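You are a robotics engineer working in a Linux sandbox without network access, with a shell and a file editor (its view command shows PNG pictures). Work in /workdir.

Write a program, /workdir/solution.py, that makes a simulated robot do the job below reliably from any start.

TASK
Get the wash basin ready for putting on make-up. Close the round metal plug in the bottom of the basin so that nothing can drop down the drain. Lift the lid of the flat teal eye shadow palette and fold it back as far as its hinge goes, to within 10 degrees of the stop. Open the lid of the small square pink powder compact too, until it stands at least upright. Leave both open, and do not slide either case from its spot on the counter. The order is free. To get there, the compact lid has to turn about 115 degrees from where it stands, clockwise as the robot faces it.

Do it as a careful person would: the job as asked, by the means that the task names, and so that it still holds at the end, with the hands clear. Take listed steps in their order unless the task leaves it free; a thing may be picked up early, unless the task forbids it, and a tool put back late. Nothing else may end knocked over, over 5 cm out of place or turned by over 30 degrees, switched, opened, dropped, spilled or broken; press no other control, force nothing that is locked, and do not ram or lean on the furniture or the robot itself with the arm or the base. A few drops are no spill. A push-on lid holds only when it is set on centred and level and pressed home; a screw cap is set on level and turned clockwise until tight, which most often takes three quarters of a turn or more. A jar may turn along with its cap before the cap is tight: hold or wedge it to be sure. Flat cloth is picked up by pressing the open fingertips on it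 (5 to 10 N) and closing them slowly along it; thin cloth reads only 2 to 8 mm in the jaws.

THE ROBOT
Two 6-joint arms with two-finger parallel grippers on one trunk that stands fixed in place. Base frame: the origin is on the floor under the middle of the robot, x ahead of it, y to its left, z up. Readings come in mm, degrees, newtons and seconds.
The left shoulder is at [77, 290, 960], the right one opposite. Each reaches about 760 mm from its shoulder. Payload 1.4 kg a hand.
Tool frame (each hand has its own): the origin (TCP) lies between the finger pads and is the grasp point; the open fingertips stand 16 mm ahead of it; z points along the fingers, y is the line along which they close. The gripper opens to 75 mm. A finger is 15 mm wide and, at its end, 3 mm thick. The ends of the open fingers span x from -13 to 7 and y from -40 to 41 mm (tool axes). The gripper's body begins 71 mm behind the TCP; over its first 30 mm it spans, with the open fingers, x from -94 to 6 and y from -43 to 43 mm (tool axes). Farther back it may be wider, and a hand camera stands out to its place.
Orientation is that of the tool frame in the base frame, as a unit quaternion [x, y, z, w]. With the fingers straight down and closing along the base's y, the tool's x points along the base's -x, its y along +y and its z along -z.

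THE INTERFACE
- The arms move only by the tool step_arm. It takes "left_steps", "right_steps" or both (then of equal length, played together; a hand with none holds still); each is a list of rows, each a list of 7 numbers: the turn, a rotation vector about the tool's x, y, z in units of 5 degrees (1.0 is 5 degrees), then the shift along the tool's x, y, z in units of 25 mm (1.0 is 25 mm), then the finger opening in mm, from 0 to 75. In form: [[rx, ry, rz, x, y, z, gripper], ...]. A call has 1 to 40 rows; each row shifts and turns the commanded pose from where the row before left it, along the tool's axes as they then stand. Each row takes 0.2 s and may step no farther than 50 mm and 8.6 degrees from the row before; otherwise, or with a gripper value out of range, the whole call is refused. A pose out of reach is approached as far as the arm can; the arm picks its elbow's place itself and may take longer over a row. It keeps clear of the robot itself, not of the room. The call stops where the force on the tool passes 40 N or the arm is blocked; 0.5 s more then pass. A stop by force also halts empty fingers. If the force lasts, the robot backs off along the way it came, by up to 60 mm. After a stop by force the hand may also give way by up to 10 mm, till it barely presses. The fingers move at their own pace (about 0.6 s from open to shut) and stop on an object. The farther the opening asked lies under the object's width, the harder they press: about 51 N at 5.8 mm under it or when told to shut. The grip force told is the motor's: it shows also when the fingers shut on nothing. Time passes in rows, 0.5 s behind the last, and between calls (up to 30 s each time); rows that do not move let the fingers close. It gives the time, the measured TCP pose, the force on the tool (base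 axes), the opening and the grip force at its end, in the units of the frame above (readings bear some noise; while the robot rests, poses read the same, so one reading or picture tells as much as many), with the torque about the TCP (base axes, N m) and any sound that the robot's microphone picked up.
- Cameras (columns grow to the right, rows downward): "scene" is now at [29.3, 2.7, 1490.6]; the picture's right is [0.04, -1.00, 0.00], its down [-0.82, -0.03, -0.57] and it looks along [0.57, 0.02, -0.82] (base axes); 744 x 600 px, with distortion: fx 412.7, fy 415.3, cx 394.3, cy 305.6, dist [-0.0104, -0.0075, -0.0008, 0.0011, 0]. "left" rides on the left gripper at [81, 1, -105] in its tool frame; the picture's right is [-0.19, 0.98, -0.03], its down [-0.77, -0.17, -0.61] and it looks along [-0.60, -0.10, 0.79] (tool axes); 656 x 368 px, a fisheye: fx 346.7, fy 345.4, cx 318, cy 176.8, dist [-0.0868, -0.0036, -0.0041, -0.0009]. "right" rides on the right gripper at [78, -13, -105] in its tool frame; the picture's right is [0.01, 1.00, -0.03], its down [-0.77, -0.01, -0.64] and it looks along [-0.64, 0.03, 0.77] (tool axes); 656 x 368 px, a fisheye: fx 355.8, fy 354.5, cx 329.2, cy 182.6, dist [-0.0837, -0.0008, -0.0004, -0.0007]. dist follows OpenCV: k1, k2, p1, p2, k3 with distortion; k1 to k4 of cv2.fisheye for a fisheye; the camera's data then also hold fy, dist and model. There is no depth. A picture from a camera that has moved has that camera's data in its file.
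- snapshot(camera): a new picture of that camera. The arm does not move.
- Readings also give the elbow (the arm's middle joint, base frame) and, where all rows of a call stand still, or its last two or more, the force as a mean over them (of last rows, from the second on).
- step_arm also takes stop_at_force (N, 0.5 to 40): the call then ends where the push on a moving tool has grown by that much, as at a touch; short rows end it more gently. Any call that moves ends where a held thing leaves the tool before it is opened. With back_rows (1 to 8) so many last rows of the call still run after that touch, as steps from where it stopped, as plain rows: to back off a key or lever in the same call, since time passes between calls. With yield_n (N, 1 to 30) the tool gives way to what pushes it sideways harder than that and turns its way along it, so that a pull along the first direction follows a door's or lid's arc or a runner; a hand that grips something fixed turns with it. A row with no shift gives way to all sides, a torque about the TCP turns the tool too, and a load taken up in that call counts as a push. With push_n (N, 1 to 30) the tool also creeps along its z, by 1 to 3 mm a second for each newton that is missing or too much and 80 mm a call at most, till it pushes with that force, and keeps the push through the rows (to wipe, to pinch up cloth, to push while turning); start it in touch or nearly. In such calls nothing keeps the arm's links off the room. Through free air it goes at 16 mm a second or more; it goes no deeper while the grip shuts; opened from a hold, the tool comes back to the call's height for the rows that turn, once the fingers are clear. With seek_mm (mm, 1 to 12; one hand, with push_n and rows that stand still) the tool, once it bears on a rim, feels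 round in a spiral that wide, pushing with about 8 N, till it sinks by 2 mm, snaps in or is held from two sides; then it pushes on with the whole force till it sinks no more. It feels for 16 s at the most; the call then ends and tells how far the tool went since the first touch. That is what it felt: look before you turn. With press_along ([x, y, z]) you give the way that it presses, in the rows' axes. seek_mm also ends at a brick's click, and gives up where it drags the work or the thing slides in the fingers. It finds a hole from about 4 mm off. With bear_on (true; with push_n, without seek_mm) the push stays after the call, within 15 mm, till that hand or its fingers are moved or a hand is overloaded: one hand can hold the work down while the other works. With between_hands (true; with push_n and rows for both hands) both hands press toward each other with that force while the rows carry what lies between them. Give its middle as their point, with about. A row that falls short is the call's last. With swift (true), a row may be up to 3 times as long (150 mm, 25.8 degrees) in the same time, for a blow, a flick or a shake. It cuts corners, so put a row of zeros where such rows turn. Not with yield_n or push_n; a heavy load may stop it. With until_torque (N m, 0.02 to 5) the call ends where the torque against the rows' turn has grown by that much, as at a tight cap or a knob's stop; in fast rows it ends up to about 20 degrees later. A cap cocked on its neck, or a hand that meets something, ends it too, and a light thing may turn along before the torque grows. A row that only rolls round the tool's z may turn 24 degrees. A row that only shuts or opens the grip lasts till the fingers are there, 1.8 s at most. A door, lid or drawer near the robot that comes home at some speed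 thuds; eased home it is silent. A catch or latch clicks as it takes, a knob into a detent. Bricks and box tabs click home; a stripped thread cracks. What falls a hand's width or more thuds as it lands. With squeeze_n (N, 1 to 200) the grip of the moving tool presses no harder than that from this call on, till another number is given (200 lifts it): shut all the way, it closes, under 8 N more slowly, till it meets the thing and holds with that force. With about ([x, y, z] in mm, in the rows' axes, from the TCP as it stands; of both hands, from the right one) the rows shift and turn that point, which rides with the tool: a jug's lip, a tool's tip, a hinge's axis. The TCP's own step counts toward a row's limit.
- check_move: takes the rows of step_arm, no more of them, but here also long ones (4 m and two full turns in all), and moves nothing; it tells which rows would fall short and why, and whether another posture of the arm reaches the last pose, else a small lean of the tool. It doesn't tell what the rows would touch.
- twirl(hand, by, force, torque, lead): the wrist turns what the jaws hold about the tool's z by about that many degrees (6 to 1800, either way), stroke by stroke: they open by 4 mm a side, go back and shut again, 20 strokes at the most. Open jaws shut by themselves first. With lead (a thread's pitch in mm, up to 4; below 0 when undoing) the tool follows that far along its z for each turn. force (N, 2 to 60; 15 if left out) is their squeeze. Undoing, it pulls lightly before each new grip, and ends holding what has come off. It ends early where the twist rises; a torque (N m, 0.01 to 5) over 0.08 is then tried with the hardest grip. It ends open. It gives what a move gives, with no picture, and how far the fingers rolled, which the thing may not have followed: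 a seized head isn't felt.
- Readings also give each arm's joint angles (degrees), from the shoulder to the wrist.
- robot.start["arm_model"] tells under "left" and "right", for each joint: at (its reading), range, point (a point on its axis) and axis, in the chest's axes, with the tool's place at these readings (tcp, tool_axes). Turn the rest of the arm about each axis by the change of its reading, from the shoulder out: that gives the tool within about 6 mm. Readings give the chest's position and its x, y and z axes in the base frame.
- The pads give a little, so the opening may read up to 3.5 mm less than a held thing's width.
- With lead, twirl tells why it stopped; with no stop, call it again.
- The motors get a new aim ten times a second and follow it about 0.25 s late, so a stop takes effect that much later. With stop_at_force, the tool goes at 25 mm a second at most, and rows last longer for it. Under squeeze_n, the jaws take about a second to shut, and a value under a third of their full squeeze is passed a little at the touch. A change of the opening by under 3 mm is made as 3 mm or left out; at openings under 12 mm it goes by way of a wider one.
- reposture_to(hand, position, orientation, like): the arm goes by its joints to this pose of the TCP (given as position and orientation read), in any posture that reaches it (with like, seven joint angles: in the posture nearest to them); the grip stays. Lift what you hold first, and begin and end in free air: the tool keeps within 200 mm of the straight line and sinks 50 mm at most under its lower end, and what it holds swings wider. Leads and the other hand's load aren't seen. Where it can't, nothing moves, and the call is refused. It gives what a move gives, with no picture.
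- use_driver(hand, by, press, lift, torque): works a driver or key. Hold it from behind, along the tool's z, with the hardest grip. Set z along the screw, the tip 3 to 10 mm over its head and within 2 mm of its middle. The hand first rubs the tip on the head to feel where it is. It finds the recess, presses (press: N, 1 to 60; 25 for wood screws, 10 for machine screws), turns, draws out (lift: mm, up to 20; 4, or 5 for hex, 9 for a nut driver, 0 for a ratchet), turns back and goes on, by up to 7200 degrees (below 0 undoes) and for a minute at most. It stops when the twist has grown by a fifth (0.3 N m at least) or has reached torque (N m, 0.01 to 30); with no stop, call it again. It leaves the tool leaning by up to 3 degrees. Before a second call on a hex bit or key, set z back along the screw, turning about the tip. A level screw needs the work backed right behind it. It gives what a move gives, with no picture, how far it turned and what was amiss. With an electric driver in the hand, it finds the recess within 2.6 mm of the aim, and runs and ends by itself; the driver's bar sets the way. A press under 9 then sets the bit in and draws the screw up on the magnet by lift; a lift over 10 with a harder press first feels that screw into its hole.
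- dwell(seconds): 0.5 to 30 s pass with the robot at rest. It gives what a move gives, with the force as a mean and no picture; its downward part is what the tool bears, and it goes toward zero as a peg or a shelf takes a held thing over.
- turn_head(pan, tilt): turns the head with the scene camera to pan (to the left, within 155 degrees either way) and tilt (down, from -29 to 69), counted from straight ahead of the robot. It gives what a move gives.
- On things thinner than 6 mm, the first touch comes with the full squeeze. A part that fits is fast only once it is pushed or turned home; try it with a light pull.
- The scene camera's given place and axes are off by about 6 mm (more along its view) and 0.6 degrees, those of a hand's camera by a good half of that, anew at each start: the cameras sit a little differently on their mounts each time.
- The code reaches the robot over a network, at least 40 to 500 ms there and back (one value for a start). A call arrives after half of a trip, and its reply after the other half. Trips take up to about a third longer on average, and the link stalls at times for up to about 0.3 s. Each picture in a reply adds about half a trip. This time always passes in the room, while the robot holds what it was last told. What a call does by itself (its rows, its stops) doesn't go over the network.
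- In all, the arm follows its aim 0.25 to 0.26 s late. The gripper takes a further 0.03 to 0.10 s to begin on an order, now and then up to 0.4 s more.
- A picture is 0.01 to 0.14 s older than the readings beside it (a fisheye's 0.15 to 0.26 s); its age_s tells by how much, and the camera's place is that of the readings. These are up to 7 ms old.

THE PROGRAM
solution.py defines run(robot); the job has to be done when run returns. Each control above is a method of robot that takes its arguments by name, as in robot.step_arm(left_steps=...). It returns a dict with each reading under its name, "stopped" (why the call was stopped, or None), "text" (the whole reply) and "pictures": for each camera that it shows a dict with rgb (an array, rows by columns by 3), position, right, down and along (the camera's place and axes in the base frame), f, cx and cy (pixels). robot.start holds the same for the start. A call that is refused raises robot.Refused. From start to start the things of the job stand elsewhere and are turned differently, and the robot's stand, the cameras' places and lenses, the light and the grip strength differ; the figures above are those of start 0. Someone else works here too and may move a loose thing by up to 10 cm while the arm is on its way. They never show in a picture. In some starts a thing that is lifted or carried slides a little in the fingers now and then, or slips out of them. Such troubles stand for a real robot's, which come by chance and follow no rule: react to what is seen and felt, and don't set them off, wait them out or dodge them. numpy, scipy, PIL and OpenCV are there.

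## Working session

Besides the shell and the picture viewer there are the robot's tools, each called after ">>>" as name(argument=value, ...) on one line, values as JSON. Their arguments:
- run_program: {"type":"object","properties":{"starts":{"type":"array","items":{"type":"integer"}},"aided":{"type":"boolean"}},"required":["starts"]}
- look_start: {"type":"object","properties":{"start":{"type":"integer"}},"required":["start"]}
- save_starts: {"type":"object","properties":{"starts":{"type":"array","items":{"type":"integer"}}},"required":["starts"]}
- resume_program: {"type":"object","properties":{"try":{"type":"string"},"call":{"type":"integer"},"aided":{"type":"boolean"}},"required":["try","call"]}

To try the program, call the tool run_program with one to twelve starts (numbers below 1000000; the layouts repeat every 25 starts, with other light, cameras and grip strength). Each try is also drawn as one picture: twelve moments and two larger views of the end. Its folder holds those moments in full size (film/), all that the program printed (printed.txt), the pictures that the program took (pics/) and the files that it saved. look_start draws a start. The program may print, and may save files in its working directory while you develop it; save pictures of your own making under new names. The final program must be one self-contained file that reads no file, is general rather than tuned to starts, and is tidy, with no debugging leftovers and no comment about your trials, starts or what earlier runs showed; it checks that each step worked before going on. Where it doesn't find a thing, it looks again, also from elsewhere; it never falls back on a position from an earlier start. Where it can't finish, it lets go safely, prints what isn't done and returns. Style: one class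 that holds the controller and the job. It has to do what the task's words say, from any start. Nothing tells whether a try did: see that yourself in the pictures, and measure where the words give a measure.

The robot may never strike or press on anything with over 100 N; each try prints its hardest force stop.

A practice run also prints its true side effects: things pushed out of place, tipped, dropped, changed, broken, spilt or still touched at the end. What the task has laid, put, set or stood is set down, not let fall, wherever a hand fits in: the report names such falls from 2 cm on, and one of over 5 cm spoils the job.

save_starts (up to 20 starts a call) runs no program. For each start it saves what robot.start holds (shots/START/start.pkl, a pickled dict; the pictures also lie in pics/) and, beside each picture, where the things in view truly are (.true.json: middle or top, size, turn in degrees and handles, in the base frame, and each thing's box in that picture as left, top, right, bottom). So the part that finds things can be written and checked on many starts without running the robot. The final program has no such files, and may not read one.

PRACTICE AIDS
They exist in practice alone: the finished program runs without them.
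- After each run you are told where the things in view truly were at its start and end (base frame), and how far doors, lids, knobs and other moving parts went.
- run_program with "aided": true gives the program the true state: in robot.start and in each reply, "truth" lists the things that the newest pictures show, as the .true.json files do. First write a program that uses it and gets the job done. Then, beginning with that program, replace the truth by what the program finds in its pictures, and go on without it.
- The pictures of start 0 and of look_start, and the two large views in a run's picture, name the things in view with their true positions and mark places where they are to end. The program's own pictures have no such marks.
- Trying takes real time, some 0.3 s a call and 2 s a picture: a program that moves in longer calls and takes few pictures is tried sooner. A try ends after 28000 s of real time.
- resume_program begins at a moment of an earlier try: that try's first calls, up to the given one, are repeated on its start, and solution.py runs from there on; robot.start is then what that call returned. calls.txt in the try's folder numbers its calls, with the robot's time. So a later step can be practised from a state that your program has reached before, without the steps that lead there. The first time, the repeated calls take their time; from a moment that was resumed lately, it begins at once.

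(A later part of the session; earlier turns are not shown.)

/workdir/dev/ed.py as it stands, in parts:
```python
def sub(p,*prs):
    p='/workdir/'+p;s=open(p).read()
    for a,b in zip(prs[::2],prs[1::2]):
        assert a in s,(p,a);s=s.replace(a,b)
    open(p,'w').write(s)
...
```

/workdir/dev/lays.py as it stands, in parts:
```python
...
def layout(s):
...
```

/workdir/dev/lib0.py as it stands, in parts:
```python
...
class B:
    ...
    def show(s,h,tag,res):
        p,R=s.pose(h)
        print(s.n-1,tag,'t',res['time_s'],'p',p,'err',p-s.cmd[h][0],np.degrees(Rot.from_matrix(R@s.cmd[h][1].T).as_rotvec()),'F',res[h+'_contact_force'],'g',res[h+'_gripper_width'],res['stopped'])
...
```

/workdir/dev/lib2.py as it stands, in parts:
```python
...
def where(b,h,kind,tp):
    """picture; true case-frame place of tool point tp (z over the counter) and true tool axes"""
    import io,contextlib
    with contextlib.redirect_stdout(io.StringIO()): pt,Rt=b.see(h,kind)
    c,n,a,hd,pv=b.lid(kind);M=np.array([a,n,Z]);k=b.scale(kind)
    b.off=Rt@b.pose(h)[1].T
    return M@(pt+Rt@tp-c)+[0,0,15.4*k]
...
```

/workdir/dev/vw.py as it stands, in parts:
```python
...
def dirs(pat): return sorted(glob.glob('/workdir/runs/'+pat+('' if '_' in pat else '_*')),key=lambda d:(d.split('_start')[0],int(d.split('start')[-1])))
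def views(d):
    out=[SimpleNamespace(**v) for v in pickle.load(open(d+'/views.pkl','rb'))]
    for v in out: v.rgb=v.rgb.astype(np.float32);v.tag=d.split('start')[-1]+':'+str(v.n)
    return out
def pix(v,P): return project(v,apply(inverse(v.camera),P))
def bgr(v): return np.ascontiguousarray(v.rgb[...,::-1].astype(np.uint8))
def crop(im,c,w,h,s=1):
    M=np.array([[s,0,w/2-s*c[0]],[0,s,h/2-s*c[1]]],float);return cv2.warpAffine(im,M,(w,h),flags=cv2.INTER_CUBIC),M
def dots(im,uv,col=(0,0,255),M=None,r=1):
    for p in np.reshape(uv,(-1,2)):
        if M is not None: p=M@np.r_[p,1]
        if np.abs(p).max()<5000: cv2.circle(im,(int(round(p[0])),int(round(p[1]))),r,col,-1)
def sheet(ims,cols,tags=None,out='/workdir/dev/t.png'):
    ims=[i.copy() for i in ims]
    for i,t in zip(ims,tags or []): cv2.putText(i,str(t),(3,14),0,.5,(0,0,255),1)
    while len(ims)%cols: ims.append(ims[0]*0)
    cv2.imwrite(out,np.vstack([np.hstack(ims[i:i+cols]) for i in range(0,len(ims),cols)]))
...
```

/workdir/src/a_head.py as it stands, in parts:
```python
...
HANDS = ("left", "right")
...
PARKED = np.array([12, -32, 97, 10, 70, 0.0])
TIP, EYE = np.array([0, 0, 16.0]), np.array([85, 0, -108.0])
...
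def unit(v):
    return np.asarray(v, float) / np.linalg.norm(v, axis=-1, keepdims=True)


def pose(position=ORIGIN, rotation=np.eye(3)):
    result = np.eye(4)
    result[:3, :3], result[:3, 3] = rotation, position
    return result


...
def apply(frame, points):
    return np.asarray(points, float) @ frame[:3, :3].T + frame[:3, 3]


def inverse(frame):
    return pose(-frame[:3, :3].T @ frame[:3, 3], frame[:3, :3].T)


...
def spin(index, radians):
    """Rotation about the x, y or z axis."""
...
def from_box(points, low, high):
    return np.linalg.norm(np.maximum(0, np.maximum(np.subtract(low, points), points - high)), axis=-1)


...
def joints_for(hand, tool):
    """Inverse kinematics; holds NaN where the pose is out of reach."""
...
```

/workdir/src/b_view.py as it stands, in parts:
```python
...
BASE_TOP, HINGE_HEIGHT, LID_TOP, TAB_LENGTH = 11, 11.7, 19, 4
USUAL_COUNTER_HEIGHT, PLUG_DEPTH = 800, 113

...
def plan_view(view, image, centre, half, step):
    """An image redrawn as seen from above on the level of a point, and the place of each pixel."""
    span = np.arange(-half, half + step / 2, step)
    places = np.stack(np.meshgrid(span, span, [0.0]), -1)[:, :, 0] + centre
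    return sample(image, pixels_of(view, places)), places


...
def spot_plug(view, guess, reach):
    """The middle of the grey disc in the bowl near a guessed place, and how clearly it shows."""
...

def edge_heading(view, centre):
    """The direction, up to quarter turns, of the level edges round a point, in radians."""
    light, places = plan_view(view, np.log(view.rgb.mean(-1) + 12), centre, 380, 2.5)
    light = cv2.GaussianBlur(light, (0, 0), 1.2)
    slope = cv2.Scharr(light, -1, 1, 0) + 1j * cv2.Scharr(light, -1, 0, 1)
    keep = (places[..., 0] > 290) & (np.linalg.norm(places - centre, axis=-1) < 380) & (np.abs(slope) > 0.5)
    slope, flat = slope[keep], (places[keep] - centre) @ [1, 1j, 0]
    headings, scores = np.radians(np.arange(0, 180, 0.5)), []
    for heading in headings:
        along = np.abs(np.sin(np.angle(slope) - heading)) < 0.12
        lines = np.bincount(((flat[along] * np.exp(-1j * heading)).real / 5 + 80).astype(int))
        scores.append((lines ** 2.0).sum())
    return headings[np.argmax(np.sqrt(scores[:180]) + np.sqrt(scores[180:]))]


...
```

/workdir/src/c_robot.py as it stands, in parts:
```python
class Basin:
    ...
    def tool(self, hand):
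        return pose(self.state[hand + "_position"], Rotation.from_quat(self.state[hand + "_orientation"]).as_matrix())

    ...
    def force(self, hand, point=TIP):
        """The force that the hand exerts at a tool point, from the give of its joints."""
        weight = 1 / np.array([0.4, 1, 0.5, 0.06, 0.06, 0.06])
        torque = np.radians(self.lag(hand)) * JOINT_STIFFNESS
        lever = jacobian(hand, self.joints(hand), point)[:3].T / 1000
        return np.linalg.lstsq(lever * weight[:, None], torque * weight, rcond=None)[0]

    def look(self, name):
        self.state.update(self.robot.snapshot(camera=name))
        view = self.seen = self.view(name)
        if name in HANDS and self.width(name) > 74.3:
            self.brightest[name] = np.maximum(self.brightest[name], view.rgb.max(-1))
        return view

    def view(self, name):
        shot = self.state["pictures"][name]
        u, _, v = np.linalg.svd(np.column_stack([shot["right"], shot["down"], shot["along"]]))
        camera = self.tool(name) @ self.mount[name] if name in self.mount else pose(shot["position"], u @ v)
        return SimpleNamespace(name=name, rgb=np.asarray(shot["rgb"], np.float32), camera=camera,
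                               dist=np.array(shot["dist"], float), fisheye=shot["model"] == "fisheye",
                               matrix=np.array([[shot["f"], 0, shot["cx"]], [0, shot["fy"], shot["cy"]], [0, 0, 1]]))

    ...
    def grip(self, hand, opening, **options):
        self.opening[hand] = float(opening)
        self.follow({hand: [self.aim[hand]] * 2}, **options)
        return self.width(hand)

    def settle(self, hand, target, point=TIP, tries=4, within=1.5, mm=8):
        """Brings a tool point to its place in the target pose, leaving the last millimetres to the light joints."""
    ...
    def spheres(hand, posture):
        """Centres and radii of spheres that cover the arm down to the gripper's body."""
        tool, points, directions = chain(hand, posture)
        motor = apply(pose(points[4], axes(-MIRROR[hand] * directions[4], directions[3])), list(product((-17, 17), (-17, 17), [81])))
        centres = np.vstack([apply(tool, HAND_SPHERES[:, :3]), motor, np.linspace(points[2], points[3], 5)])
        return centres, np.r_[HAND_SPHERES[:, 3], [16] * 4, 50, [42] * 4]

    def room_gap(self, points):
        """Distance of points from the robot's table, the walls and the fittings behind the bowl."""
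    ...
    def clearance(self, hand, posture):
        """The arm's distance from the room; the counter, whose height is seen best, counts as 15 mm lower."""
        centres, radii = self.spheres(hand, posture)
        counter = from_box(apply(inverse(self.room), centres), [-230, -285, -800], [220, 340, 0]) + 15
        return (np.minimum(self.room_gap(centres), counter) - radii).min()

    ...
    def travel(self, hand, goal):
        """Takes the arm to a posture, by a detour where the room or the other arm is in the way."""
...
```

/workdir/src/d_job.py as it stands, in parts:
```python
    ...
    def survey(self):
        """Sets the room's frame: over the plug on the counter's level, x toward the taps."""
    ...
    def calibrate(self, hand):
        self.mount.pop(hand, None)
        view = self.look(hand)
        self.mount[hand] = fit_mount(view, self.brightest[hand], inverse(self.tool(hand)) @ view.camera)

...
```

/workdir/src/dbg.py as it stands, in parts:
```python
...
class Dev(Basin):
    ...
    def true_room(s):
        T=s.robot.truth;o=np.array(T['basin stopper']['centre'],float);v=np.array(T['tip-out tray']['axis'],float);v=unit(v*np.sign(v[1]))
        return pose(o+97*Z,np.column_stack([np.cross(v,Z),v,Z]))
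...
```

```bash
cd /workdir; cat dev/last dev/lays.py dev/ed.py dev/fits.py dev/lg2.py dev/vw.py; ls shots | tr '\n' ' '; nproc
```

```text
#!/bin/sh
# last [sed picture selector]
cd /workdir; D=$(ls -d runs/* | tail -1); grep -v '^[ .]*$' $D/printed.txt | cut -c1-210; echo $D $(tail -1 $D/calls.txt)
[ -n "$1" ] && python dev/tile.py dev/t.png 2 1 $(ls $D/pics/*.png | sed -n "$1")
exit 0
exec(open('/workdir/dev/vw.py').read())
sys.path.insert(0,'/workdir/dev');import geo
np.set_printoptions(precision=1)
def layout(s):
    o,u,v,T=geo.world(s);b=Basin.__new__(Basin);b.room=pose(o+97*Z,np.column_stack([u,v,Z]));tr={}
    for t in T:
        n=t['name']
        if n=='compact lid': n='plid' if np.linalg.norm(np.subtract(t['handles'][0],t['pivot']))>65 else 'clid'
        tr[n]=t
    if dirs('044_start%d'%s): tr.update(views(dirs('044_start%d'%s)[0])[-1].truth)
    cs=[true_case(SimpleNamespace(truth=tr),k) for k in('palette','compact')]
    b.bottle_front=max(20,apply(inverse(b.room),cs[1].frame[:3,3])[0]+55)
    return b,cs
def sub(p,*prs):
    p='/workdir/'+p;s=open(p).read()
    for a,b in zip(prs[::2],prs[1::2]):
        assert a in s,(p,a);s=s.replace(a,b)
    open(p,'w').write(s)
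def cut(p,a,b,new):
    p='/workdir/'+p;s=open(p).read();i=s.index(a);j=s.index(b,i+1) if b else len(s);open(p,'w').write(s[:i]+new+s[j:])
# fits.py RUN [n ...] : overlays of the tracked fits
exec(open('/workdir/dev/vw.py').read())
d=dirs(sys.argv[1])[-1];V=[v for v in views(d) if (str(v.n) in sys.argv[2:] if sys.argv[2:] else hasattr(v,'guess'))];ims=[]
for v in V:
    im=bgr(v)
    if hasattr(v,'guess'): dots(im,outline(v,SimpleNamespace(**getattr(v,'fit',v.guess)))[1][::2],(0,0,255) if hasattr(v,'fit') else (0,255,255))
    ims.append(cv2.resize(im,(520,292),interpolation=cv2.INTER_AREA) if v.fisheye else crop(im,np.array(im.shape[1::-1])/2-[0,60],520,292,.9)[0])
sheet(ims,min(3,len(ims)),[v.tag for v in V])
exec(open('/workdir/dev/vw.py').read())
d=dirs(sys.argv[1])[-1];L=pickle.load(open(d+'/log.pkl','rb'))
for e in L['log']:
    if int(sys.argv[2])<=e['n']<=int(sys.argv[3]): print(e['n'],e['h'][0],e['tool'][:3,3],'q',e['q'].round(),'lag',e['lag'],e['g'],(e['stop'] or '')[:30])
import glob,pickle,sys
exec(''.join(open(f).read() for f in sorted(glob.glob('/workdir/src/[a-z]_*.py'))))
np.set_printoptions(precision=1,suppress=True,linewidth=200)
def dirs(pat): return sorted(glob.glob('/workdir/runs/'+pat+('' if '_' in pat else '_*')),key=lambda d:(d.split('_start')[0],int(d.split('start')[-1])))
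def views(d):
    out=[SimpleNamespace(**v) for v in pickle.load(open(d+'/views.pkl','rb'))]
    for v in out: v.rgb=v.rgb.astype(np.float32);v.tag=d.split('start')[-1]+':'+str(v.n)
    return out
def pix(v,P): return project(v,apply(inverse(v.camera),P))
def bgr(v): return np.ascontiguousarray(v.rgb[...,::-1].astype(np.uint8))
def crop(im,c,w,h,s=1):
    M=np.array([[s,0,w/2-s*c[0]],[0,s,h/2-s*c[1]]],float);return cv2.warpAffine(im,M,(w,h),flags=cv2.INTER_CUBIC),M
def dots(im,uv,col=(0,0,255),M=None,r=1):
    for p in np.reshape(uv,(-1,2)):
        if M is not None: p=M@np.r_[p,1]
        if np.abs(p).max()<5000: cv2.circle(im,(int(round(p[0])),int(round(p[1]))),r,col,-1)
def sheet(ims,cols,tags=None,out='/workdir/dev/t.png'):
    ims=[i.copy() for i in ims]
    for i,t in zip(ims,tags or []): cv2.putText(i,str(t),(3,14),0,.5,(0,0,255),1)
    while len(ims)%cols: ims.append(ims[0]*0)
    cv2.imwrite(out,np.vstack([np.hstack(ims[i:i+cols]) for i in range(0,len(ims),cols)]))
def true_case(v,kind):
    t=v.truth[kind[0]+'lid'];c=np.array(t['centre'],float);a=unit(np.array(t['axis'])*[1,1,0])
    s=v.truth.get('powder compact' if kind=='compact' else 'eye shadow palette',{}).get('size')
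    k=s[0]/CASE_SIZE[kind][0] if s else 1
    return SimpleNamespace(kind=kind,scale=k,lid=0,frame=pose(c-15.4*k*Z,axes(Z,a)))
def show_fit(v,c,w=390,h=300,s=1.5):
    P=outline(v,c)[1];im,M=crop(bgr(v),(P.min(0)+P.max(0))/2,w,h,s);dots(im,P[::2],M=M,r=1);return im
0 1 10 11 12 13 14 15 16 17 18 19 2 20 21 22 23 24 3 4 5 6 7 8 9 2
```

View /workdir/start0/pics/000_scene.png

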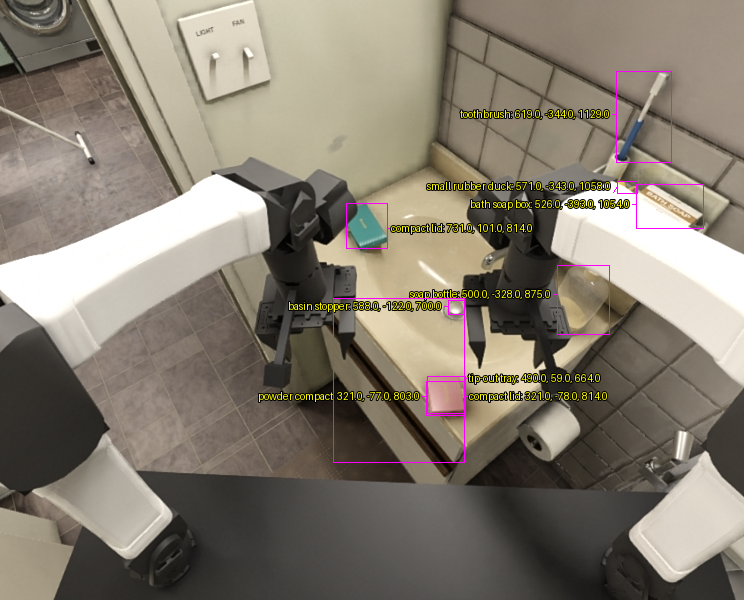

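```bash
cd /workdir
python - <<'E'
exec(open('dev/ed.py').read())
sub('src/c_robot.py','''        counter = from_box(apply(inverse(self.room), centres), [-230, -285, -800], [220, 340, 0]) + 15
''','''        p = apply(inverse(self.room), centres)
        bowl = 95 * np.maximum(0, 1 - (((p[:, :2] - [-22, 10]) / [125, 195]) ** 2).sum(1))
        counter = from_box(p + np.outer(bowl, Z), [-230, -285, -800], [220, 340, 0]) + 15
''')
E
cat > src/f_plug.py <<'E'

    # ---- the plug

    def pointing(self, point):
        """The hand and the turn of its tool that suit pressing down on a point best."""
        best = (-np.inf, None, None)
        for hand, azimuth, lean, roll in product(HANDS, range(-90, 91, 15), range(0, 61, 5), range(-180, 180, 20)):
            rotation = spin(2, np.radians(azimuth)) @ spin(1, np.radians(180 - lean)) @ spin(2, np.radians(roll))
            sight = rotation @ unit(TIP - EYE)
            score = -0.4 * lean - 0.4 * np.degrees(np.arccos(-sight[2]))
            if score + 70 > best[0]:
                postures = [joints_for(hand, pose(point - rotation @ TIP - back * sight, rotation)) for back in (-10, 110)]
                slack = min(self.slack(q) for q in postures)
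                if slack > 6:
                    score += min(slack, 25) + min(45, *(self.clearance(hand, q) for q in postures))
                    best = max(best, (score, hand, rotation), key=lambda item: item[0])
        if best[1] is None:
            raise RuntimeError("the plug is out of reach")
        return best[1:]
E
cat > dev/o6.py <<'E'
exec(open('/workdir/dev/lays.py').read())
import time
for s in range(25):
    b,cs=layout(s);b.held={};p=b.room[:3,3]-PLUG_DEPTH*Z;t=time.time()
    h,R=b.pointing(p);q=joints_for(h,pose(p-R@TIP,R))
    print(s,h,p,'lean %.0f sight %.0f slack %.0f gap %.0f'%(np.degrees(np.arccos(-R[2,2])),np.degrees(np.arccos(-(R@unit(TIP-EYE))[2])),b.slack(q),b.clearance(h,q)),q.round(),'%.1fs'%(time.time()-t))
E
python dev/o6.py
```

```text
0 right [ 588. -122.  684.] lean 20 sight 51 slack 28 gap 23 [ 23.  77.  46.  38.  98. -19.] 1.0s
1 left [518. 348. 686.] lean 15 sight 30 slack 58 gap 8 [-16.  60.  83.  29.  77.  60.] 1.2s
2 left [694. 194. 695.] lean 35 sight 43 slack 31 gap 1 [ 16.  78.  53.  15.  99. -87.] 0.7s
3 right [691. -33. 679.] lean 45 sight 59 slack 29 gap 1 [ 26.  85.  47.   3.  87. -83.] 0.7s
4 left [586.  -1. 694.] lean 20 sight 42 slack 26 gap 16 [27. 78. 44. 38. 94. 91.] 1.0s
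5 right [613. -42. 685.] lean 35 sight 22 slack 24 gap 1 [ 36.  83.  47.  27. 117. -94.] 0.9s
6 left [532. 342. 687.] lean 10 sight 25 slack 42 gap 5 [-14.  68.  67.  46.  80.  71.] 1.2s
7 right [560. -61. 677.] lean 20 sight 51 slack 26 gap 24 [ 30.  79.  44.  40. 100. -12.] 1.2s
8 left [593.  -1. 690.] lean 20 sight 42 slack 21 gap 16 [ 32.  81.  39.  41.  86. -92.] 1.0s
9 right [623. -96. 685.] lean 30 sight 31 slack 29 gap 1 [ 30.  81.  47.  30. 111. -79.] 0.9s
10 right [619. -71. 692.] lean 25 sight 21 slack 22 gap 1 [ 32.  82.  40.  39. 108. -96.] 0.9s
11 left [495. 409. 690.] lean 15 sight 30 slack 51 gap 11 [-24.  56.  92.  24.  78.  67.] 1.1s
12 left [627.  -5. 686.] lean 35 sight 43 slack 29 gap 1 [ 35.  81.  47.  18. 101. -83.] 0.8s
13 right [592. -40. 688.] lean 25 sight 21 slack 25 gap 1 [ 36.  81.  43.  39. 109. -92.] 1.0s
14 left [608. -11. 696.] lean 40 sight 36 slack 32 gap 1 [19. 81. 51. 16. 65. 86.] 0.9s
15 right [ 636. -109.  686.] lean 30 sight 31 slack 26 gap 1 [ 28.  82.  44.  31. 110. -81.] 0.8s
16 right [576. -60. 694.] lean 25 sight 56 slack 30 gap 18 [ 30.  75.  48.  35. 102. -13.] 1.0s
17 left [489. 391. 689.] lean 15 sight 30 slack 49 gap 10 [-22.  54.  96.  21.  78.  69.] 1.2s
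18 left [552. -23. 694.] lean 20 sight 47 slack 30 gap 16 [31. 75. 48. 37. 95. 75.] 1.2s
19 right [610. -15. 680.] lean 35 sight 33 slack 30 gap 1 [ 37.  80.  53.  18. 110. -88.] 0.9s
20 right [558. -75. 679.] lean 20 sight 51 slack 33 gap 21 [ 28.  75.  51.  36.  99. -13.] 1.1s
21 left [555. 357. 683.] lean 15 sight 30 slack 48 gap 12 [-16.  69.  66.  38.  77.  60.] 1.0s
22 left [503. 380. 684.] lean 15 sight 30 slack 58 gap 13 [-20.  60.  84.  29.  76.  56.] 1.1s
23 left [700.  42. 693.] lean 45 sight 59 slack 27 gap 1 [ 25.  84.  45.   6.  86. -84.] 0.6s
24 right [623. -31. 690.] lean 30 sight 31 slack 26 gap 1 [ 34.  82.  44.  29. 106. -90.] 0.9s
```

```bash
cd /workdir; python - <<'E'
exec(open('dev/ed.py').read())
sub('src/c_robot.py','''        bowl = 95 * np.maximum(0, 1 - (((p[:, :2] - [-22, 10]) / [125, 195]) ** 2).sum(1))
        counter = from_box(p + np.outer(bowl, Z), [-230, -285, -800], [220, 340, 0]) + 15
''','''        p[:, 2] += PLUG_DEPTH * np.maximum(0, 1 - (((p[:, :2] - [-22, 10]) / [130, 200]) ** 2).sum(1)) ** 0.75
        counter = np.minimum(from_box(p, [-230, -285, -800], [220, 340, 0]) + 15, 1000)
        counter = np.where(counter > 15, counter, 15 + p[:, 2])
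''')
sub('src/c_robot.py','''        counter = np.minimum(from_box(p, [-230, -285, -800], [220, 340, 0]) + 15, 1000)
        counter = np.where(counter > 15, counter, 15 + p[:, 2])
        return (np.minimum(self.room_gap(centres), counter) - radii).min()
''','''        counter = from_box(p, [-230, -285, -800], [220, 340, 0])
        return (np.minimum(self.room_gap(centres), 15 + np.where(counter > 0, counter, p[:, 2])) - radii).min()
''')
sub('src/f_plug.py','(-10, 110)','(0, 110)')
E
python dev/o6.py
```

```text
0 right [ 588. -122.  684.] lean 25 sight 51 slack 32 gap 33 [ 25.  76.  50.  34. 106. -22.] 0.9s
1 left [518. 348. 686.] lean 20 sight 23 slack 40 gap 27 [-18.  58.  91.  21.  72.  78.] 0.9s
2 left [694. 194. 695.] lean 30 sight 48 slack 27 gap 23 [ 7. 79. 45. 26. 93. 86.] 0.7s
3 right [691. -33. 679.] lean 40 sight 55 slack 15 gap 2 [ 26.  90.  33.  17.  87. -83.] 0.7s
4 left [586.  -1. 694.] lean 25 sight 45 slack 34 gap 29 [25. 75. 52. 28. 88. 76.] 0.8s
5 left [613. -42. 685.] lean 30 sight 48 slack 20 gap 21 [ 34.  84.  38.  29.  85. -89.] 1.0s
6 left [532. 342. 687.] lean 20 sight 23 slack 38 gap 27 [-17.  60.  87.  23.  72.  80.] 0.9s
7 right [560. -61. 677.] lean 25 sight 51 slack 26 gap 33 [ 33.  80.  44.  39. 108. -15.] 0.9s
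8 left [593.  -1. 690.] lean 25 sight 38 slack 26 gap 27 [23. 80. 44. 33. 81. 80.] 0.8s
9 right [623. -96. 685.] lean 35 sight 52 slack 24 gap 13 [ 30.  83.  42.  29. 114. -41.] 0.9s
10 right [619. -71. 692.] lean 30 sight 55 slack 22 gap 26 [ 29.  81.  40.  32. 104. -35.] 0.9s
11 left [495. 409. 690.] lean 20 sight 23 slack 49 gap 28 [-27.  58.  89.  26.  71.  69.] 0.9s
12 left [627.  -5. 686.] lean 30 sight 48 slack 26 gap 21 [26. 81. 44. 25. 95. 89.] 0.9s
13 left [592. -40. 688.] lean 25 sight 45 slack 20 gap 29 [ 35.  82.  38.  35.  86. -89.] 0.9s
14 left [608. -11. 696.] lean 25 sight 45 slack 23 gap 29 [27. 80. 41. 35. 95. 91.] 0.8s
15 right [ 636. -109.  686.] lean 30 sight 55 slack 24 gap 26 [ 24.  81.  42.  30. 102. -39.] 0.9s
16 left [576. -60. 694.] lean 25 sight 45 slack 22 gap 29 [ 38.  81.  40.  35.  87. -86.] 0.9s
17 left [489. 391. 689.] lean 20 sight 23 slack 47 gap 28 [-25.  56.  94.  22.  71.  71.] 0.9s
18 left [552. -23. 694.] lean 20 sight 36 slack 33 gap 32 [27. 75. 51. 35. 84. 83.] 0.7s
19 left [610. -15. 680.] lean 25 sight 45 slack 18 gap 29 [ 32.  84.  36.  35.  85. -92.] 0.8s
20 right [558. -75. 679.] lean 25 sight 51 slack 33 gap 33 [ 31.  76.  51.  35. 108. -16.] 0.9s
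21 left [555. 357. 683.] lean 20 sight 29 slack 43 gap 29 [-17.  62.  83.  21.  76.  75.] 0.9s
22 left [503. 380. 684.] lean 20 sight 36 slack 35 gap 32 [-18.  50. 108.   2.  84.  83.] 0.9s
23 left [700.  42. 693.] lean 40 sight 55 slack 12 gap 1 [ 25.  90.  30.  21.  87. -84.] 0.7s
24 left [623. -31. 690.] lean 30 sight 48 slack 19 gap 21 [28. 84. 37. 30. 97. 92.] 1.0s
```

```bash
cd /workdir; python - <<'E'
exec(open('dev/ed.py').read())
sub('src/f_plug.py','''                    score += min(slack, 25) + min(45, *(self.clearance(hand, q) for q in postures))
''','''                    gap = min(self.clearance(hand, q) for q in postures)
                    score += min(slack, 20) + min(gap, 45) + 2 * min(0, gap - 25)
''','range(-180, 180, 20)','range(-180, 180, 10)','score + 70','score + 60')
s=open('dev/o6.py').read().replace("q.round(),","q.round(),apply(inverse(b.room),b.spheres(h,q)[0])[9].round(),").replace('range(25)','(0,1,2,3,5,9,19,23,24)');open('dev/o6.py','w').write(s)
E
python dev/o6.py
```

```text
0 right [ 588. -122.  684.] lean 25 sight 51 slack 32 gap 33 [ 25.  76.  50.  34. 106. -22.] [ -31. -112.  -19.] 1.7s
1 left [518. 348. 686.] lean 20 sight 20 slack 46 gap 26 [-19.  63.  82.  32.  70.  72.] [-21. -46.  29.] 1.7s
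2 left [694. 194. 695.] lean 25 sight 42 slack 13 gap 29 [ 6. 85. 31. 39. 93. 96.] [-61. -80.  -1.] 1.3s
3 right [691. -33. 679.] lean 40 sight 59 slack 11 gap 9 [ 23.  91.  29.  22.  76. -87.] [  -9. -129.  -37.] 1.4s
5 left [613. -42. 685.] lean 30 sight 48 slack 20 gap 21 [ 34.  84.  38.  29.  85. -89.] [-72.  86. -13.] 1.9s
9 right [623. -96. 685.] lean 30 sight 58 slack 27 gap 30 [ 26.  79.  45.  29. 102. -27.] [ -19. -125.  -33.] 1.9s
19 left [610. -15. 680.] lean 25 sight 45 slack 18 gap 29 [ 32.  84.  36.  35.  85. -92.] [-67.  83.  -7.] 1.4s
23 left [700.  42. 693.] lean 40 sight 55 slack 12 gap 1 [ 25.  90.  30.  21.  87. -84.] [-46. 115. -27.] 1.4s
24 left [623. -31. 690.] lean 30 sight 48 slack 19 gap 21 [28. 84. 37. 30. 97. 92.] [ -34. -107.  -13.] 1.9s
```

```bash
cd /workdir; cat > dev/j5.py <<'E'
def job(b):
    b.survey();print(inverse(b.true_room())@b.room[:,3])
    plug=b.room[:3,3]-PLUG_DEPTH*Z;h,R=b.pointing(plug);sight=R@unit(TIP-EYE)
    at=lambda p:pose(p-R@TIP,R)
    b.travel(h,joints_for(h,at(plug+110*Z-30*sight)));b.calibrate(h)
    plug,sc=spot_plug(b.look(h),plug,60);print(h,plug,sc)
    for z in (70,45):
        b.settle(h,at(plug+z*Z),tries=2)
        plug,sc=spot_plug(b.look(h),plug,40);print(plug,sc)
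    b.grip(h,0)
    for z in (30,22,14,6,-2,-10):
        b.settle(h,at(plug+z*Z),tries=1,mm=4);b.look(h);print(z,apply(b.tool(h),TIP)-plug,b.force(h),b.robot.truth['basin stopper'].get('now'),b.state[h+'_contact_force'])
    b.settle(h,at(plug+45*Z),tries=2);b.grip(h,75);b.look(h)
    b.travel(h,PARKED);b.look('scene')
E
src/mk j5
```

```text
(no output)
```

>>> run_program(starts=[1,9,23], aided=true)

```text
start 1: the program ran to its end; ended at 49 s after 30 calls; force stops 0; side effects: none; picture: runs/061_start1/film.png
truly, at the start (base frame, mm): basin stopper middle [518.0, 348.0, 702.0], slid to 14.0 (shut 0.0, open 14.0); compact lid middle [343.0, 608.0, 815.0], turned to -0.0 degrees (shut 0.0, open 115.0); compact lid middle [339.0, 135.0, 815.0], turned to -0.0 degrees (shut 0.0, open 115.0); flush lever middle [486.0, -252.0, 686.0], turned to -0.0 degrees (shut 0.0, open 32.0); body lotion pump middle [591.0, -422.0, 945.0], slid to -0.0 (shut 0.0, open 12.0); body lotion bottle middle [596.0, -417.0, 840.0], turned -105.0 degrees; powder compact middle [339.0, 135.0, 805.0], turned -154.0 degrees; tank lid middle [592.0, -434.0, 739.0], turned 177.0 degrees; sprayer trigger middle [573.0, -163.0, 686.0], turned to -0.0 degrees (shut 0.0, open 9.0); framed picture middle [670.0, -429.0, 921.0], turned -93.0 degrees; bidet sprayer middle [608.0, -155.0, 666.0], turned 177.0 degrees; tip-out tray middle [318.0, 396.0, 666.0], turned to -0.0 degrees (shut 0.0, open 40.0); soap pump middle [608.0, 135.0, 974.0], slid to -0.0 (shut 0.0, open 12.0); eye shadow palette middle [343.0, 608.0, 805.0], turned 125.0 degrees; soap bottle middle [603.0, 129.0, 877.0], turned -161.0 degrees; small rubber duck middle [671.0, 187.0, 1060.0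], turned -123.0 degrees
truly, at the end (base frame, mm): basin stopper middle [518.0, 348.0, 688.0], slid to 0.0 (shut 0.0, open 14.0); compact lid middle [343.0, 608.0, 815.0], turned to -0.0 degrees (shut 0.0, open 115.0); compact lid middle [339.0, 135.0, 815.0], turned to -0.0 degrees (shut 0.0, open 115.0); toothbrush middle [704.0, 222.0, 1131.0], turned -3.0 degrees; small rubber duck middle [671.0, 187.0, 1060.0], turned -123.0 degrees
truly, parts that move: basin stopper slides from 0 (shut) to 14 (open) mm: 14 at the start, -0 to 14 on the way, 0 at the end; compact lid turns from 0 (shut) to 115 (open) degrees: -0 at the start, -0 to -0 on the way, -0 at the end; compact lid turns from 0 (shut) to 115 (open) degrees: -0 at the start, -0 to -0 on the way, -0 at the end; flush lever turns from 0 (shut) to 32 (open) degrees: -0 at the start, -0 to -0 on the way, -0 at the end; body lotion pump slides from 0 (shut) to 12 (open) mm: -0 at the start, -0 to -0 on the way, -0 at the end; sprayer trigger turns from 0 (shut) to 9 (open) degrees: -0 at the start, -0 to -0 on the way, -0 at the end; tip-out tray turns from 0 (shut) to 40 (open) degrees: -0 at the start, -0 to -0 on the way, -0 at the end; soap pump slides from 0 (shut) to 12 (open) mm: -0 at the start, -0 to -0 on the way, -0 at the end

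start 9: the program ran to its end; ended at 51 s after 31 calls; force stops 0; side effects: none; picture: runs/061_start9/film.png
truly, at the start (base frame, mm): basin stopper middle [623.0, -96.0, 701.0], slid to 14.0 (shut 0.0, open 14.0); compact lid middle [729.0, 208.0, 814.0], turned to -0.0 degrees (shut 0.0, open 115.0); compact lid middle [380.0, -108.0, 814.0], turned to -0.0 degrees (shut 0.0, open 115.0); sprayer trigger middle [280.0, -479.0, 685.0], turned to -0.0 degrees (shut 0.0, open 9.0); bidet sprayer middle [310.0, -500.0, 665.0], turned 129.0 degrees; body lotion bottle middle [108.0, -666.0, 842.0], turned -153.0 degrees; framed picture middle [148.0, -729.0, 923.0], turned -141.0 degrees; bath soap box middle [562.0, -368.0, 1056.0], turned -141.0 degrees; soap pump middle [540.0, -289.0, 973.0], slid to -0.0 (shut 0.0, open 12.0); powder compact middle [380.0, -107.0, 804.0], turned -58.0 degrees; flush lever middle [156.0, -475.0, 685.0], turned to -0.0 degrees (shut 0.0, open 32.0); soap bottle middle [535.0, -296.0, 876.0], turned -154.0 degrees; small rubber duck middle [607.0, -317.0, 1059.0], turned -171.0 degrees; tank lid middle [93.0, -674.0, 740.0], turned 129.0 degrees; tip-out tray middle [525.0, 85.0, 665.0], turned to -0.0 degrees (shut 0.0, open 40.0); toothbrush middle [654.0, -318.0, 1131.0], turned -51.0 degrees
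truly, at the end (base frame, mm): basin stopper middle [623.0, -96.0, 687.0], slid to -0.0 (shut 0.0, open 14.0); compact lid middle [729.0, 208.0, 814.0], turned to -0.0 degrees (shut 0.0, open 115.0); compact lid middle [380.0, -108.0, 814.0], turned to -0.0 degrees (shut 0.0, open 115.0); toothbrush middle [654.0, -318.0, 1131.0], turned -51.0 degrees; bathroom light switch middle [706.0, 323.0, 1203.0], turned to 50.0 degrees (shut 0.0, open 50.0); bath soap box middle [562.0, -368.0, 1056.0], turned -141.0 degrees; small rubber duck middle [607.0, -317.0, 1059.0], turned -171.0 degrees; fan switch middle [739.0, 282.0, 1194.0], turned to -0.0 degrees (shut 0.0, open 50.0); right mirror door middle [526.0, -341.0, 1729.0], slid to 0.0 (shut 0.0, open 225.0)
truly, parts that move: basin stopper slides from 0 (shut) to 14 (open) mm: 14 at the start, -0 to 14 on the way, -0 at the end; compact lid turns from 0 (shut) to 115 (open) degrees: -0 at the start, -0 to -0 on the way, -0 at the end; compact lid turns from 0 (shut) to 115 (open) degrees: -0 at the start, -0 to -0 on the way, -0 at the end; sprayer trigger turns from 0 (shut) to 9 (open) degrees: -0 at the start, -0 to -0 on the way, -0 at the end; soap pump slides from 0 (shut) to 12 (open) mm: -0 at the start, -0 to -0 on the way, -0 at the end; flush lever turns from 0 (shut) to 32 (open) degrees: -0 at the start, -0 to -0 on the way, -0 at the end; tip-out tray turns from 0 (shut) to 40 (open) degrees: -0 at the start, -0 to -0 on the way, -0 at the end; bathroom light switch turns from 0 (shut) to 50 (open) degrees: 50 at the start, 50 to 50 on the way, 50 at the end

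start 23: the program ran to its end; ended at 47 s after 31 calls; force stops 0; side effects: none; picture: runs/061_start23/film.png
truly, at the start (base frame, mm): basin stopper middle [700.0, 42.0, 709.0], slid to 14.0 (shut 0.0, open 14.0); compact lid middle [638.0, 289.0, 824.0], turned to -0.0 degrees (shut 0.0, open 115.0); compact lid middle [705.0, -204.0, 821.0], turned to -0.0 degrees (shut 0.0, open 115.0); bathroom light switch middle [456.0, 392.0, 1211.0], turned to 50.0 degrees (shut 0.0, open 50.0); fan switch middle [508.0, 388.0, 1201.0], turned to -0.0 degrees (shut 0.0, open 50.0); tip-out tray middle [501.0, 97.0, 673.0], turned to -0.0 degrees (shut 0.0, open 40.0)
truly, at the end (base frame, mm): basin stopper middle [700.0, 42.0, 695.0], slid to 0.0 (shut 0.0, open 14.0); compact lid middle [638.0, 289.0, 824.0], turned to -0.0 degrees (shut 0.0, open 115.0); compact lid middle [705.0, -204.0, 821.0], turned to -0.0 degrees (shut 0.0, open 115.0); bathroom light switch middle [456.0, 392.0, 1211.0], turned to 50.0 degrees (shut 0.0, open 50.0); fan switch middle [508.0, 388.0, 1201.0], turned to -0.0 degrees (shut 0.0, open 50.0)
truly, parts that move: basin stopper slides from 0 (shut) to 14 (open) mm: 14 at the start, -0 to 14 on the way, 0 at the end; compact lid turns from 0 (shut) to 115 (open) degrees: -0 at the start, -0 to -0 on the way, -0 at the end; compact lid turns from 0 (shut) to 115 (open) degrees: -0 at the start, -0 to -0 on the way, -0 at the end; bathroom light switch turns from 0 (shut) to 50 (open) degrees: 50 at the start, 50 to 50 on the way, 50 at the end; fan switch turns from 0 (shut) to 50 (open) degrees: -0 at the start, -0 to -0 on the way, -0 at the end; tip-out tray turns from 0 (shut) to 40 (open) degrees: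 -0 at the start, -0 to -0 on the way, -0 at the end; hot basin tap turns from 0 (shut) to 120 (open) degrees: 0 at the start, 0 to 0 on the way, 0 at the end; cold basin tap turns from 0 (shut) to 120 (open) degrees: 0 at the start, 0 to 0 on the way, 0 at the end
```

```bash
cd /workdir; for s in 1 9 23; do grep -v '^[ .]*$' runs/061_start$s/printed.txt | cut -c1-150; done; cat > dev/q.py <<'E'
exec(open('/workdir/dev/vw.py').read())
ims=[];tags=[]
for d in dirs('061'):
    V=[v for v in views(d) if v.fisheye]
    for v in (V[1],V[3],V[8],V[-1]):
        ims.append(crop(bgr(v),(328,150),390,260,1.3)[0]);tags.append(v.tag)
sheet(ims,4,tags)
E
python dev/q.py
```

```text
[-22.5 -11.4   1.    1. ]
left [517.  352.2 687. ] 0.10576804
[517.  350.7 687. ] 0.11590232
[517.  349.2 687. ] 0.11793194
30 [-1.8  1.1 29. ] [ 0.3 -0.2 -0.1] 14.0 [-3.6, -1.3, 1.5]
22 [ 1.1 -0.9 22.2] [ 0.3 -0.3 -0.6] 14.0 [-3.0, -0.9, 0.7]
14 [ 0.8 -0.6 17.3] [ 0.5 -0.3 -1.3] 14.0 [-2.5, 0.7, 1.1]
6 [1.2 0.  8. ] [ 0.7 -0.4 -2. ] 5.0 [-3.0, -2.4, 2.2]
-2 [ 1.7 -0.7  2.7] [ 1.1 -0.5 -2.9] -0.0 [-2.3, 0.3, 3.9]
-10 [ 3.2 -1.1  1.7] [ 3.  -1.3 -7.2] -0.0 [-3.1, 0.5, 8.7]
[-0.7  0.1  2.   1. ]
right [617.6 -98.9 687. ] 0.06264644
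[614.6 -92.9 687. ] 0.058951557
[614.6 -85.4 687. ] 0.0319472
30 [ 2.  -0.5 32.3] [-0.7  0.1  1.1] 14.0 [-4.6, -3.8, 1.5]
22 [ 0.7  0.7 19.3] [-0.7  0.   0.6] 13.2 [0.9, 0.3, -0.1]
14 [ 0.8  0.6 18.6] [-0.5  0.1  0.3] 12.4 [4.1, 1.2, 0.3]
6 [1.6 1.  9.7] [-0.7 -0.   0.4] 3.8 [-2.3, -1.4, 1.8]
-2 [2.4 0.5 5.3] [ 1.1  0.1 -2.5] -0.0 [-2.3, -1.5, 4.3]
-10 [5.3 0.4 4.4] [ 2.8  0.7 -6.6] -0.0 [2.0, 1.4, 6.6]
[ 8.6 12.1 -6.   1. ]
left [698.6  34.9 687. ] 0.06629341
[697.1  36.4 687. ] 0.04669394
[703.1  33.4 687. ] 0.017953355
30 [ 2.7 -0.8 34.1] [ 1.5 -1.  -1.8] 14.0 [1.6, -0.7, 0.4]
22 [ 2.2 -0.7 21.9] [-1.5  0.8  0.7] 11.7 [-9.2, 3.1, 2.9]
14 [ 2.  -0.9 20.9] [ 2.  -1.4 -2.8] 10.9 [-11.1, 3.8, 4.6]
6 [ 5.5 -2.4 15.3] [ 0.4 -0.4 -1.8] 4.6 [6.9, -2.1, -1.0]
-2 [ 6.1 -2.9  9.4] [ 1.2 -0.9 -3.7] -0.0 [0.4, 0.8, 2.3]
-10 [11.7 -5.1  6.5] [-1.1  0.4 -3.5] -0.0 [-5.4, 1.8, 5.1]
```

View /workdir/dev/t.png

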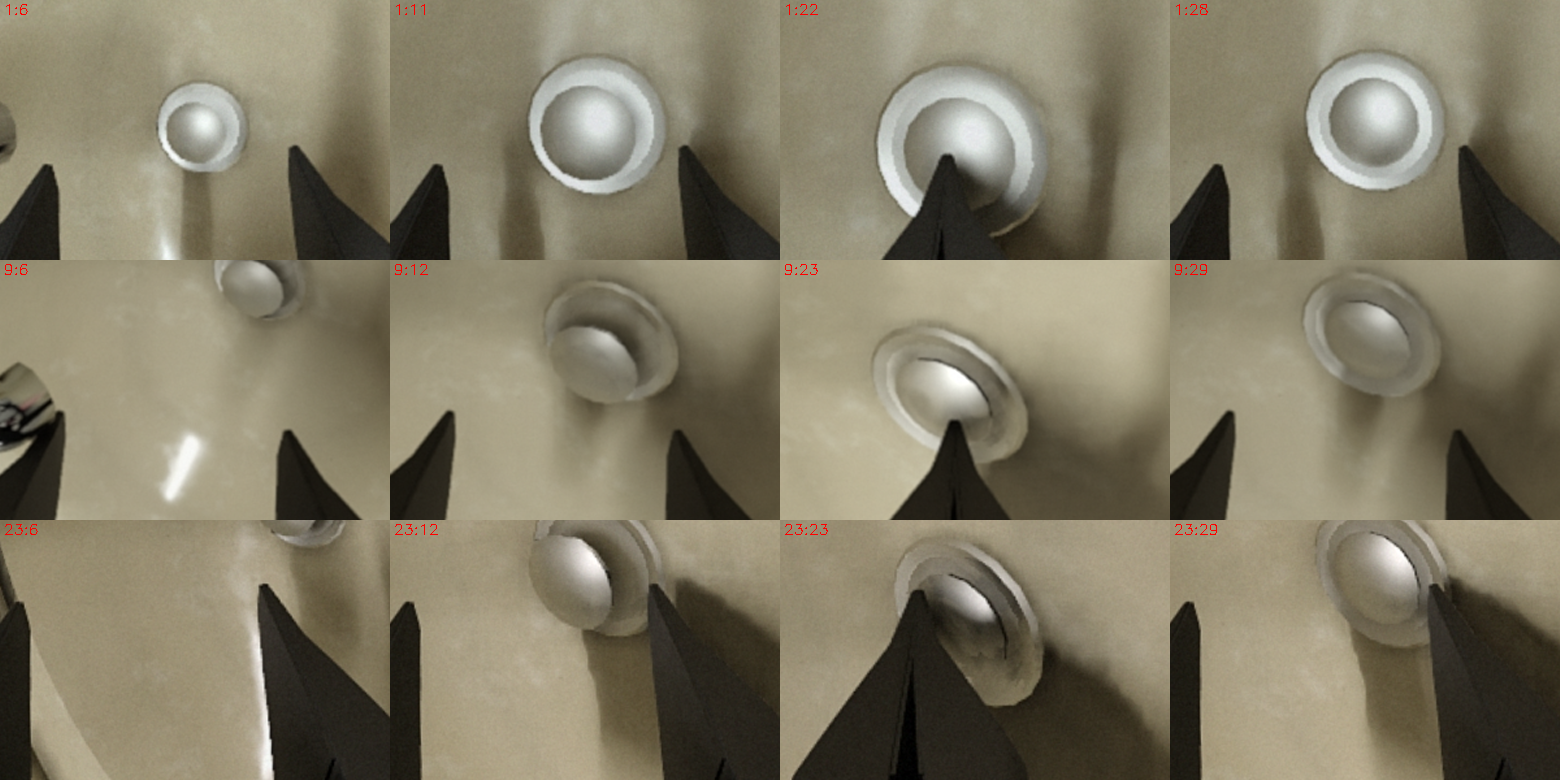

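```bash
cd /workdir; python - <<'E'
exec(open('dev/ed.py').read())
sub('src/b_view.py','''def edge_heading(''','''def fit_plug(view, guess, reach):
    """The middle of the drain's flange, the height of the plug's cap over it, and how clearly both rims show."""
    light, places = plan_view(view, np.log(view.rgb[..., 2] + 12), guess, reach + 40, 0.5)
    light = cv2.GaussianBlur(light, (0, 0), 1)
    slope = cv2.Scharr(light, -1, 1, 0) + 1j * cv2.Scharr(light, -1, 0, 1)
    grain = slope ** 2 / (np.abs(slope) ** 2 + 0.2)
    offsets = np.tensordot([0.5j, 0.5], np.mgrid[-70:71, -70:71], 1)

    def rim(radius):
        ring = np.maximum(0, 1 - np.abs(np.abs(offsets) - radius) / 0.75)
        kernel = ring / ring.sum() * np.exp(2j * np.angle(offsets))
        return sum(cv2.filter2D(np.float32(part(grain)), -1, np.float32(part(kernel))) for part in (np.real, np.imag))

    eye, best = view.camera[:3, 3], (0, guess, 0)
    for scale, height in product(np.arange(0.84, 1.2, 0.02), (0, 3, 6, 9, 12, 14, 16)):
        if not height:
            flange = np.where(np.linalg.norm(places - guess, axis=-1) < reach, rim(FLANGE_RADIUS * scale), 0)
            centre = places.reshape(-1, 3)[flange.argmax()]
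        gain = 1 / (1 - scale * height / (eye[2] - guess[2]))
        near = np.linalg.norm((places - eye - gain * (centre - eye))[..., :2], axis=-1) < 1
        score = flange.max() + rim(CAP_RADIUS * scale * gain)[near].max(initial=0)
        best = max(best, (score, eye + (centre - eye) / scale, height), key=lambda item: item[0])
    return SimpleNamespace(clearness=best[0], centre=best[1], height=best[2])


def edge_heading(''','USUAL_COUNTER_HEIGHT, PLUG_DEPTH = 800, 113','USUAL_COUNTER_HEIGHT, PLUG_DEPTH, FLANGE_RADIUS, CAP_RADIUS = 800, 113, 27, 17.5')
E
cat > dev/q.py <<'E'
exec(open('/workdir/dev/vw.py').read())
import time
ims=[];tags=[]
a=np.linspace(0,6.28,30);C=np.c_[np.cos(a),np.sin(a),0*a]
for d in dirs('061'):
    V=[v for v in views(d) if v.fisheye]
    for v in (V[2],V[3],V[8],V[-1]):
        g=np.array(v.truth['basin stopper']['centre'],float);g[2]=687;t=time.time()
        f=fit_plug(v,g,35);print(v.tag,f.centre-g,f.height,'%.2f %.1fs'%(f.clearness,time.time()-t),apply(v.tools[v.name],TIP)-f.centre)
        im,M=crop(bgr(v),pix(v,f.centre),260,200,1.3);dots(im,pix(v,f.centre+C*FLANGE_RADIUS),M=M);dots(im,pix(v,f.centre+C*CAP_RADIUS+Z*f.height),(255,0,0),M=M)
        ims.append(im);tags.append(v.tag)
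sheet(ims,4,tags)
E
python dev/q.py
```

```text
1:8 [-3.5 -1.1 11.5] 12 1.90 1.5s [ 1.8  4.9 57.8]
1:11 [-3.5 -2.  10.2] 12 1.86 1.6s [ 3.4  5.4 36.6]
1:22 [-2.9 -5.2  5.2] 0 1.33 1.5s [ 3.6  5.7 -2.5]
1:28 [-2.9 -4.2  6.9] 3 1.90 1.6s [ 2.5  6.1 39.2]
9:9 [-7.1 -3.9 11.6] 9 1.24 1.5s [ 4.4  8.  60.7]
9:12 [-12.   -1.2   7.6] 16 1.20 1.5s [ 5.6  7.1 42.1]
9:23 [-13.9  -1.8   6.7] 0 1.24 1.5s [ 7.9 12.9 -1.4]
9:29 [-11.1  -2.4   9.6] 0 1.36 1.5s [ 3.7 13.6 34.2]
23:9 [ 18.    5.1 -30.5] 14 1.18 1.4s [-18.8 -13.1 102.9]
23:12 [-8.2 -7.  16.1] 12 1.29 1.4s [ 4.4  1.5 27.1]
23:23 [-9.5 -7.1 11.6] 3 0.95 1.5s [18.7 -4.4 -2.2]
23:29 [-9.2 -6.4 15.5] 3 1.09 1.5s [10.8 -0.8 23.4]
```

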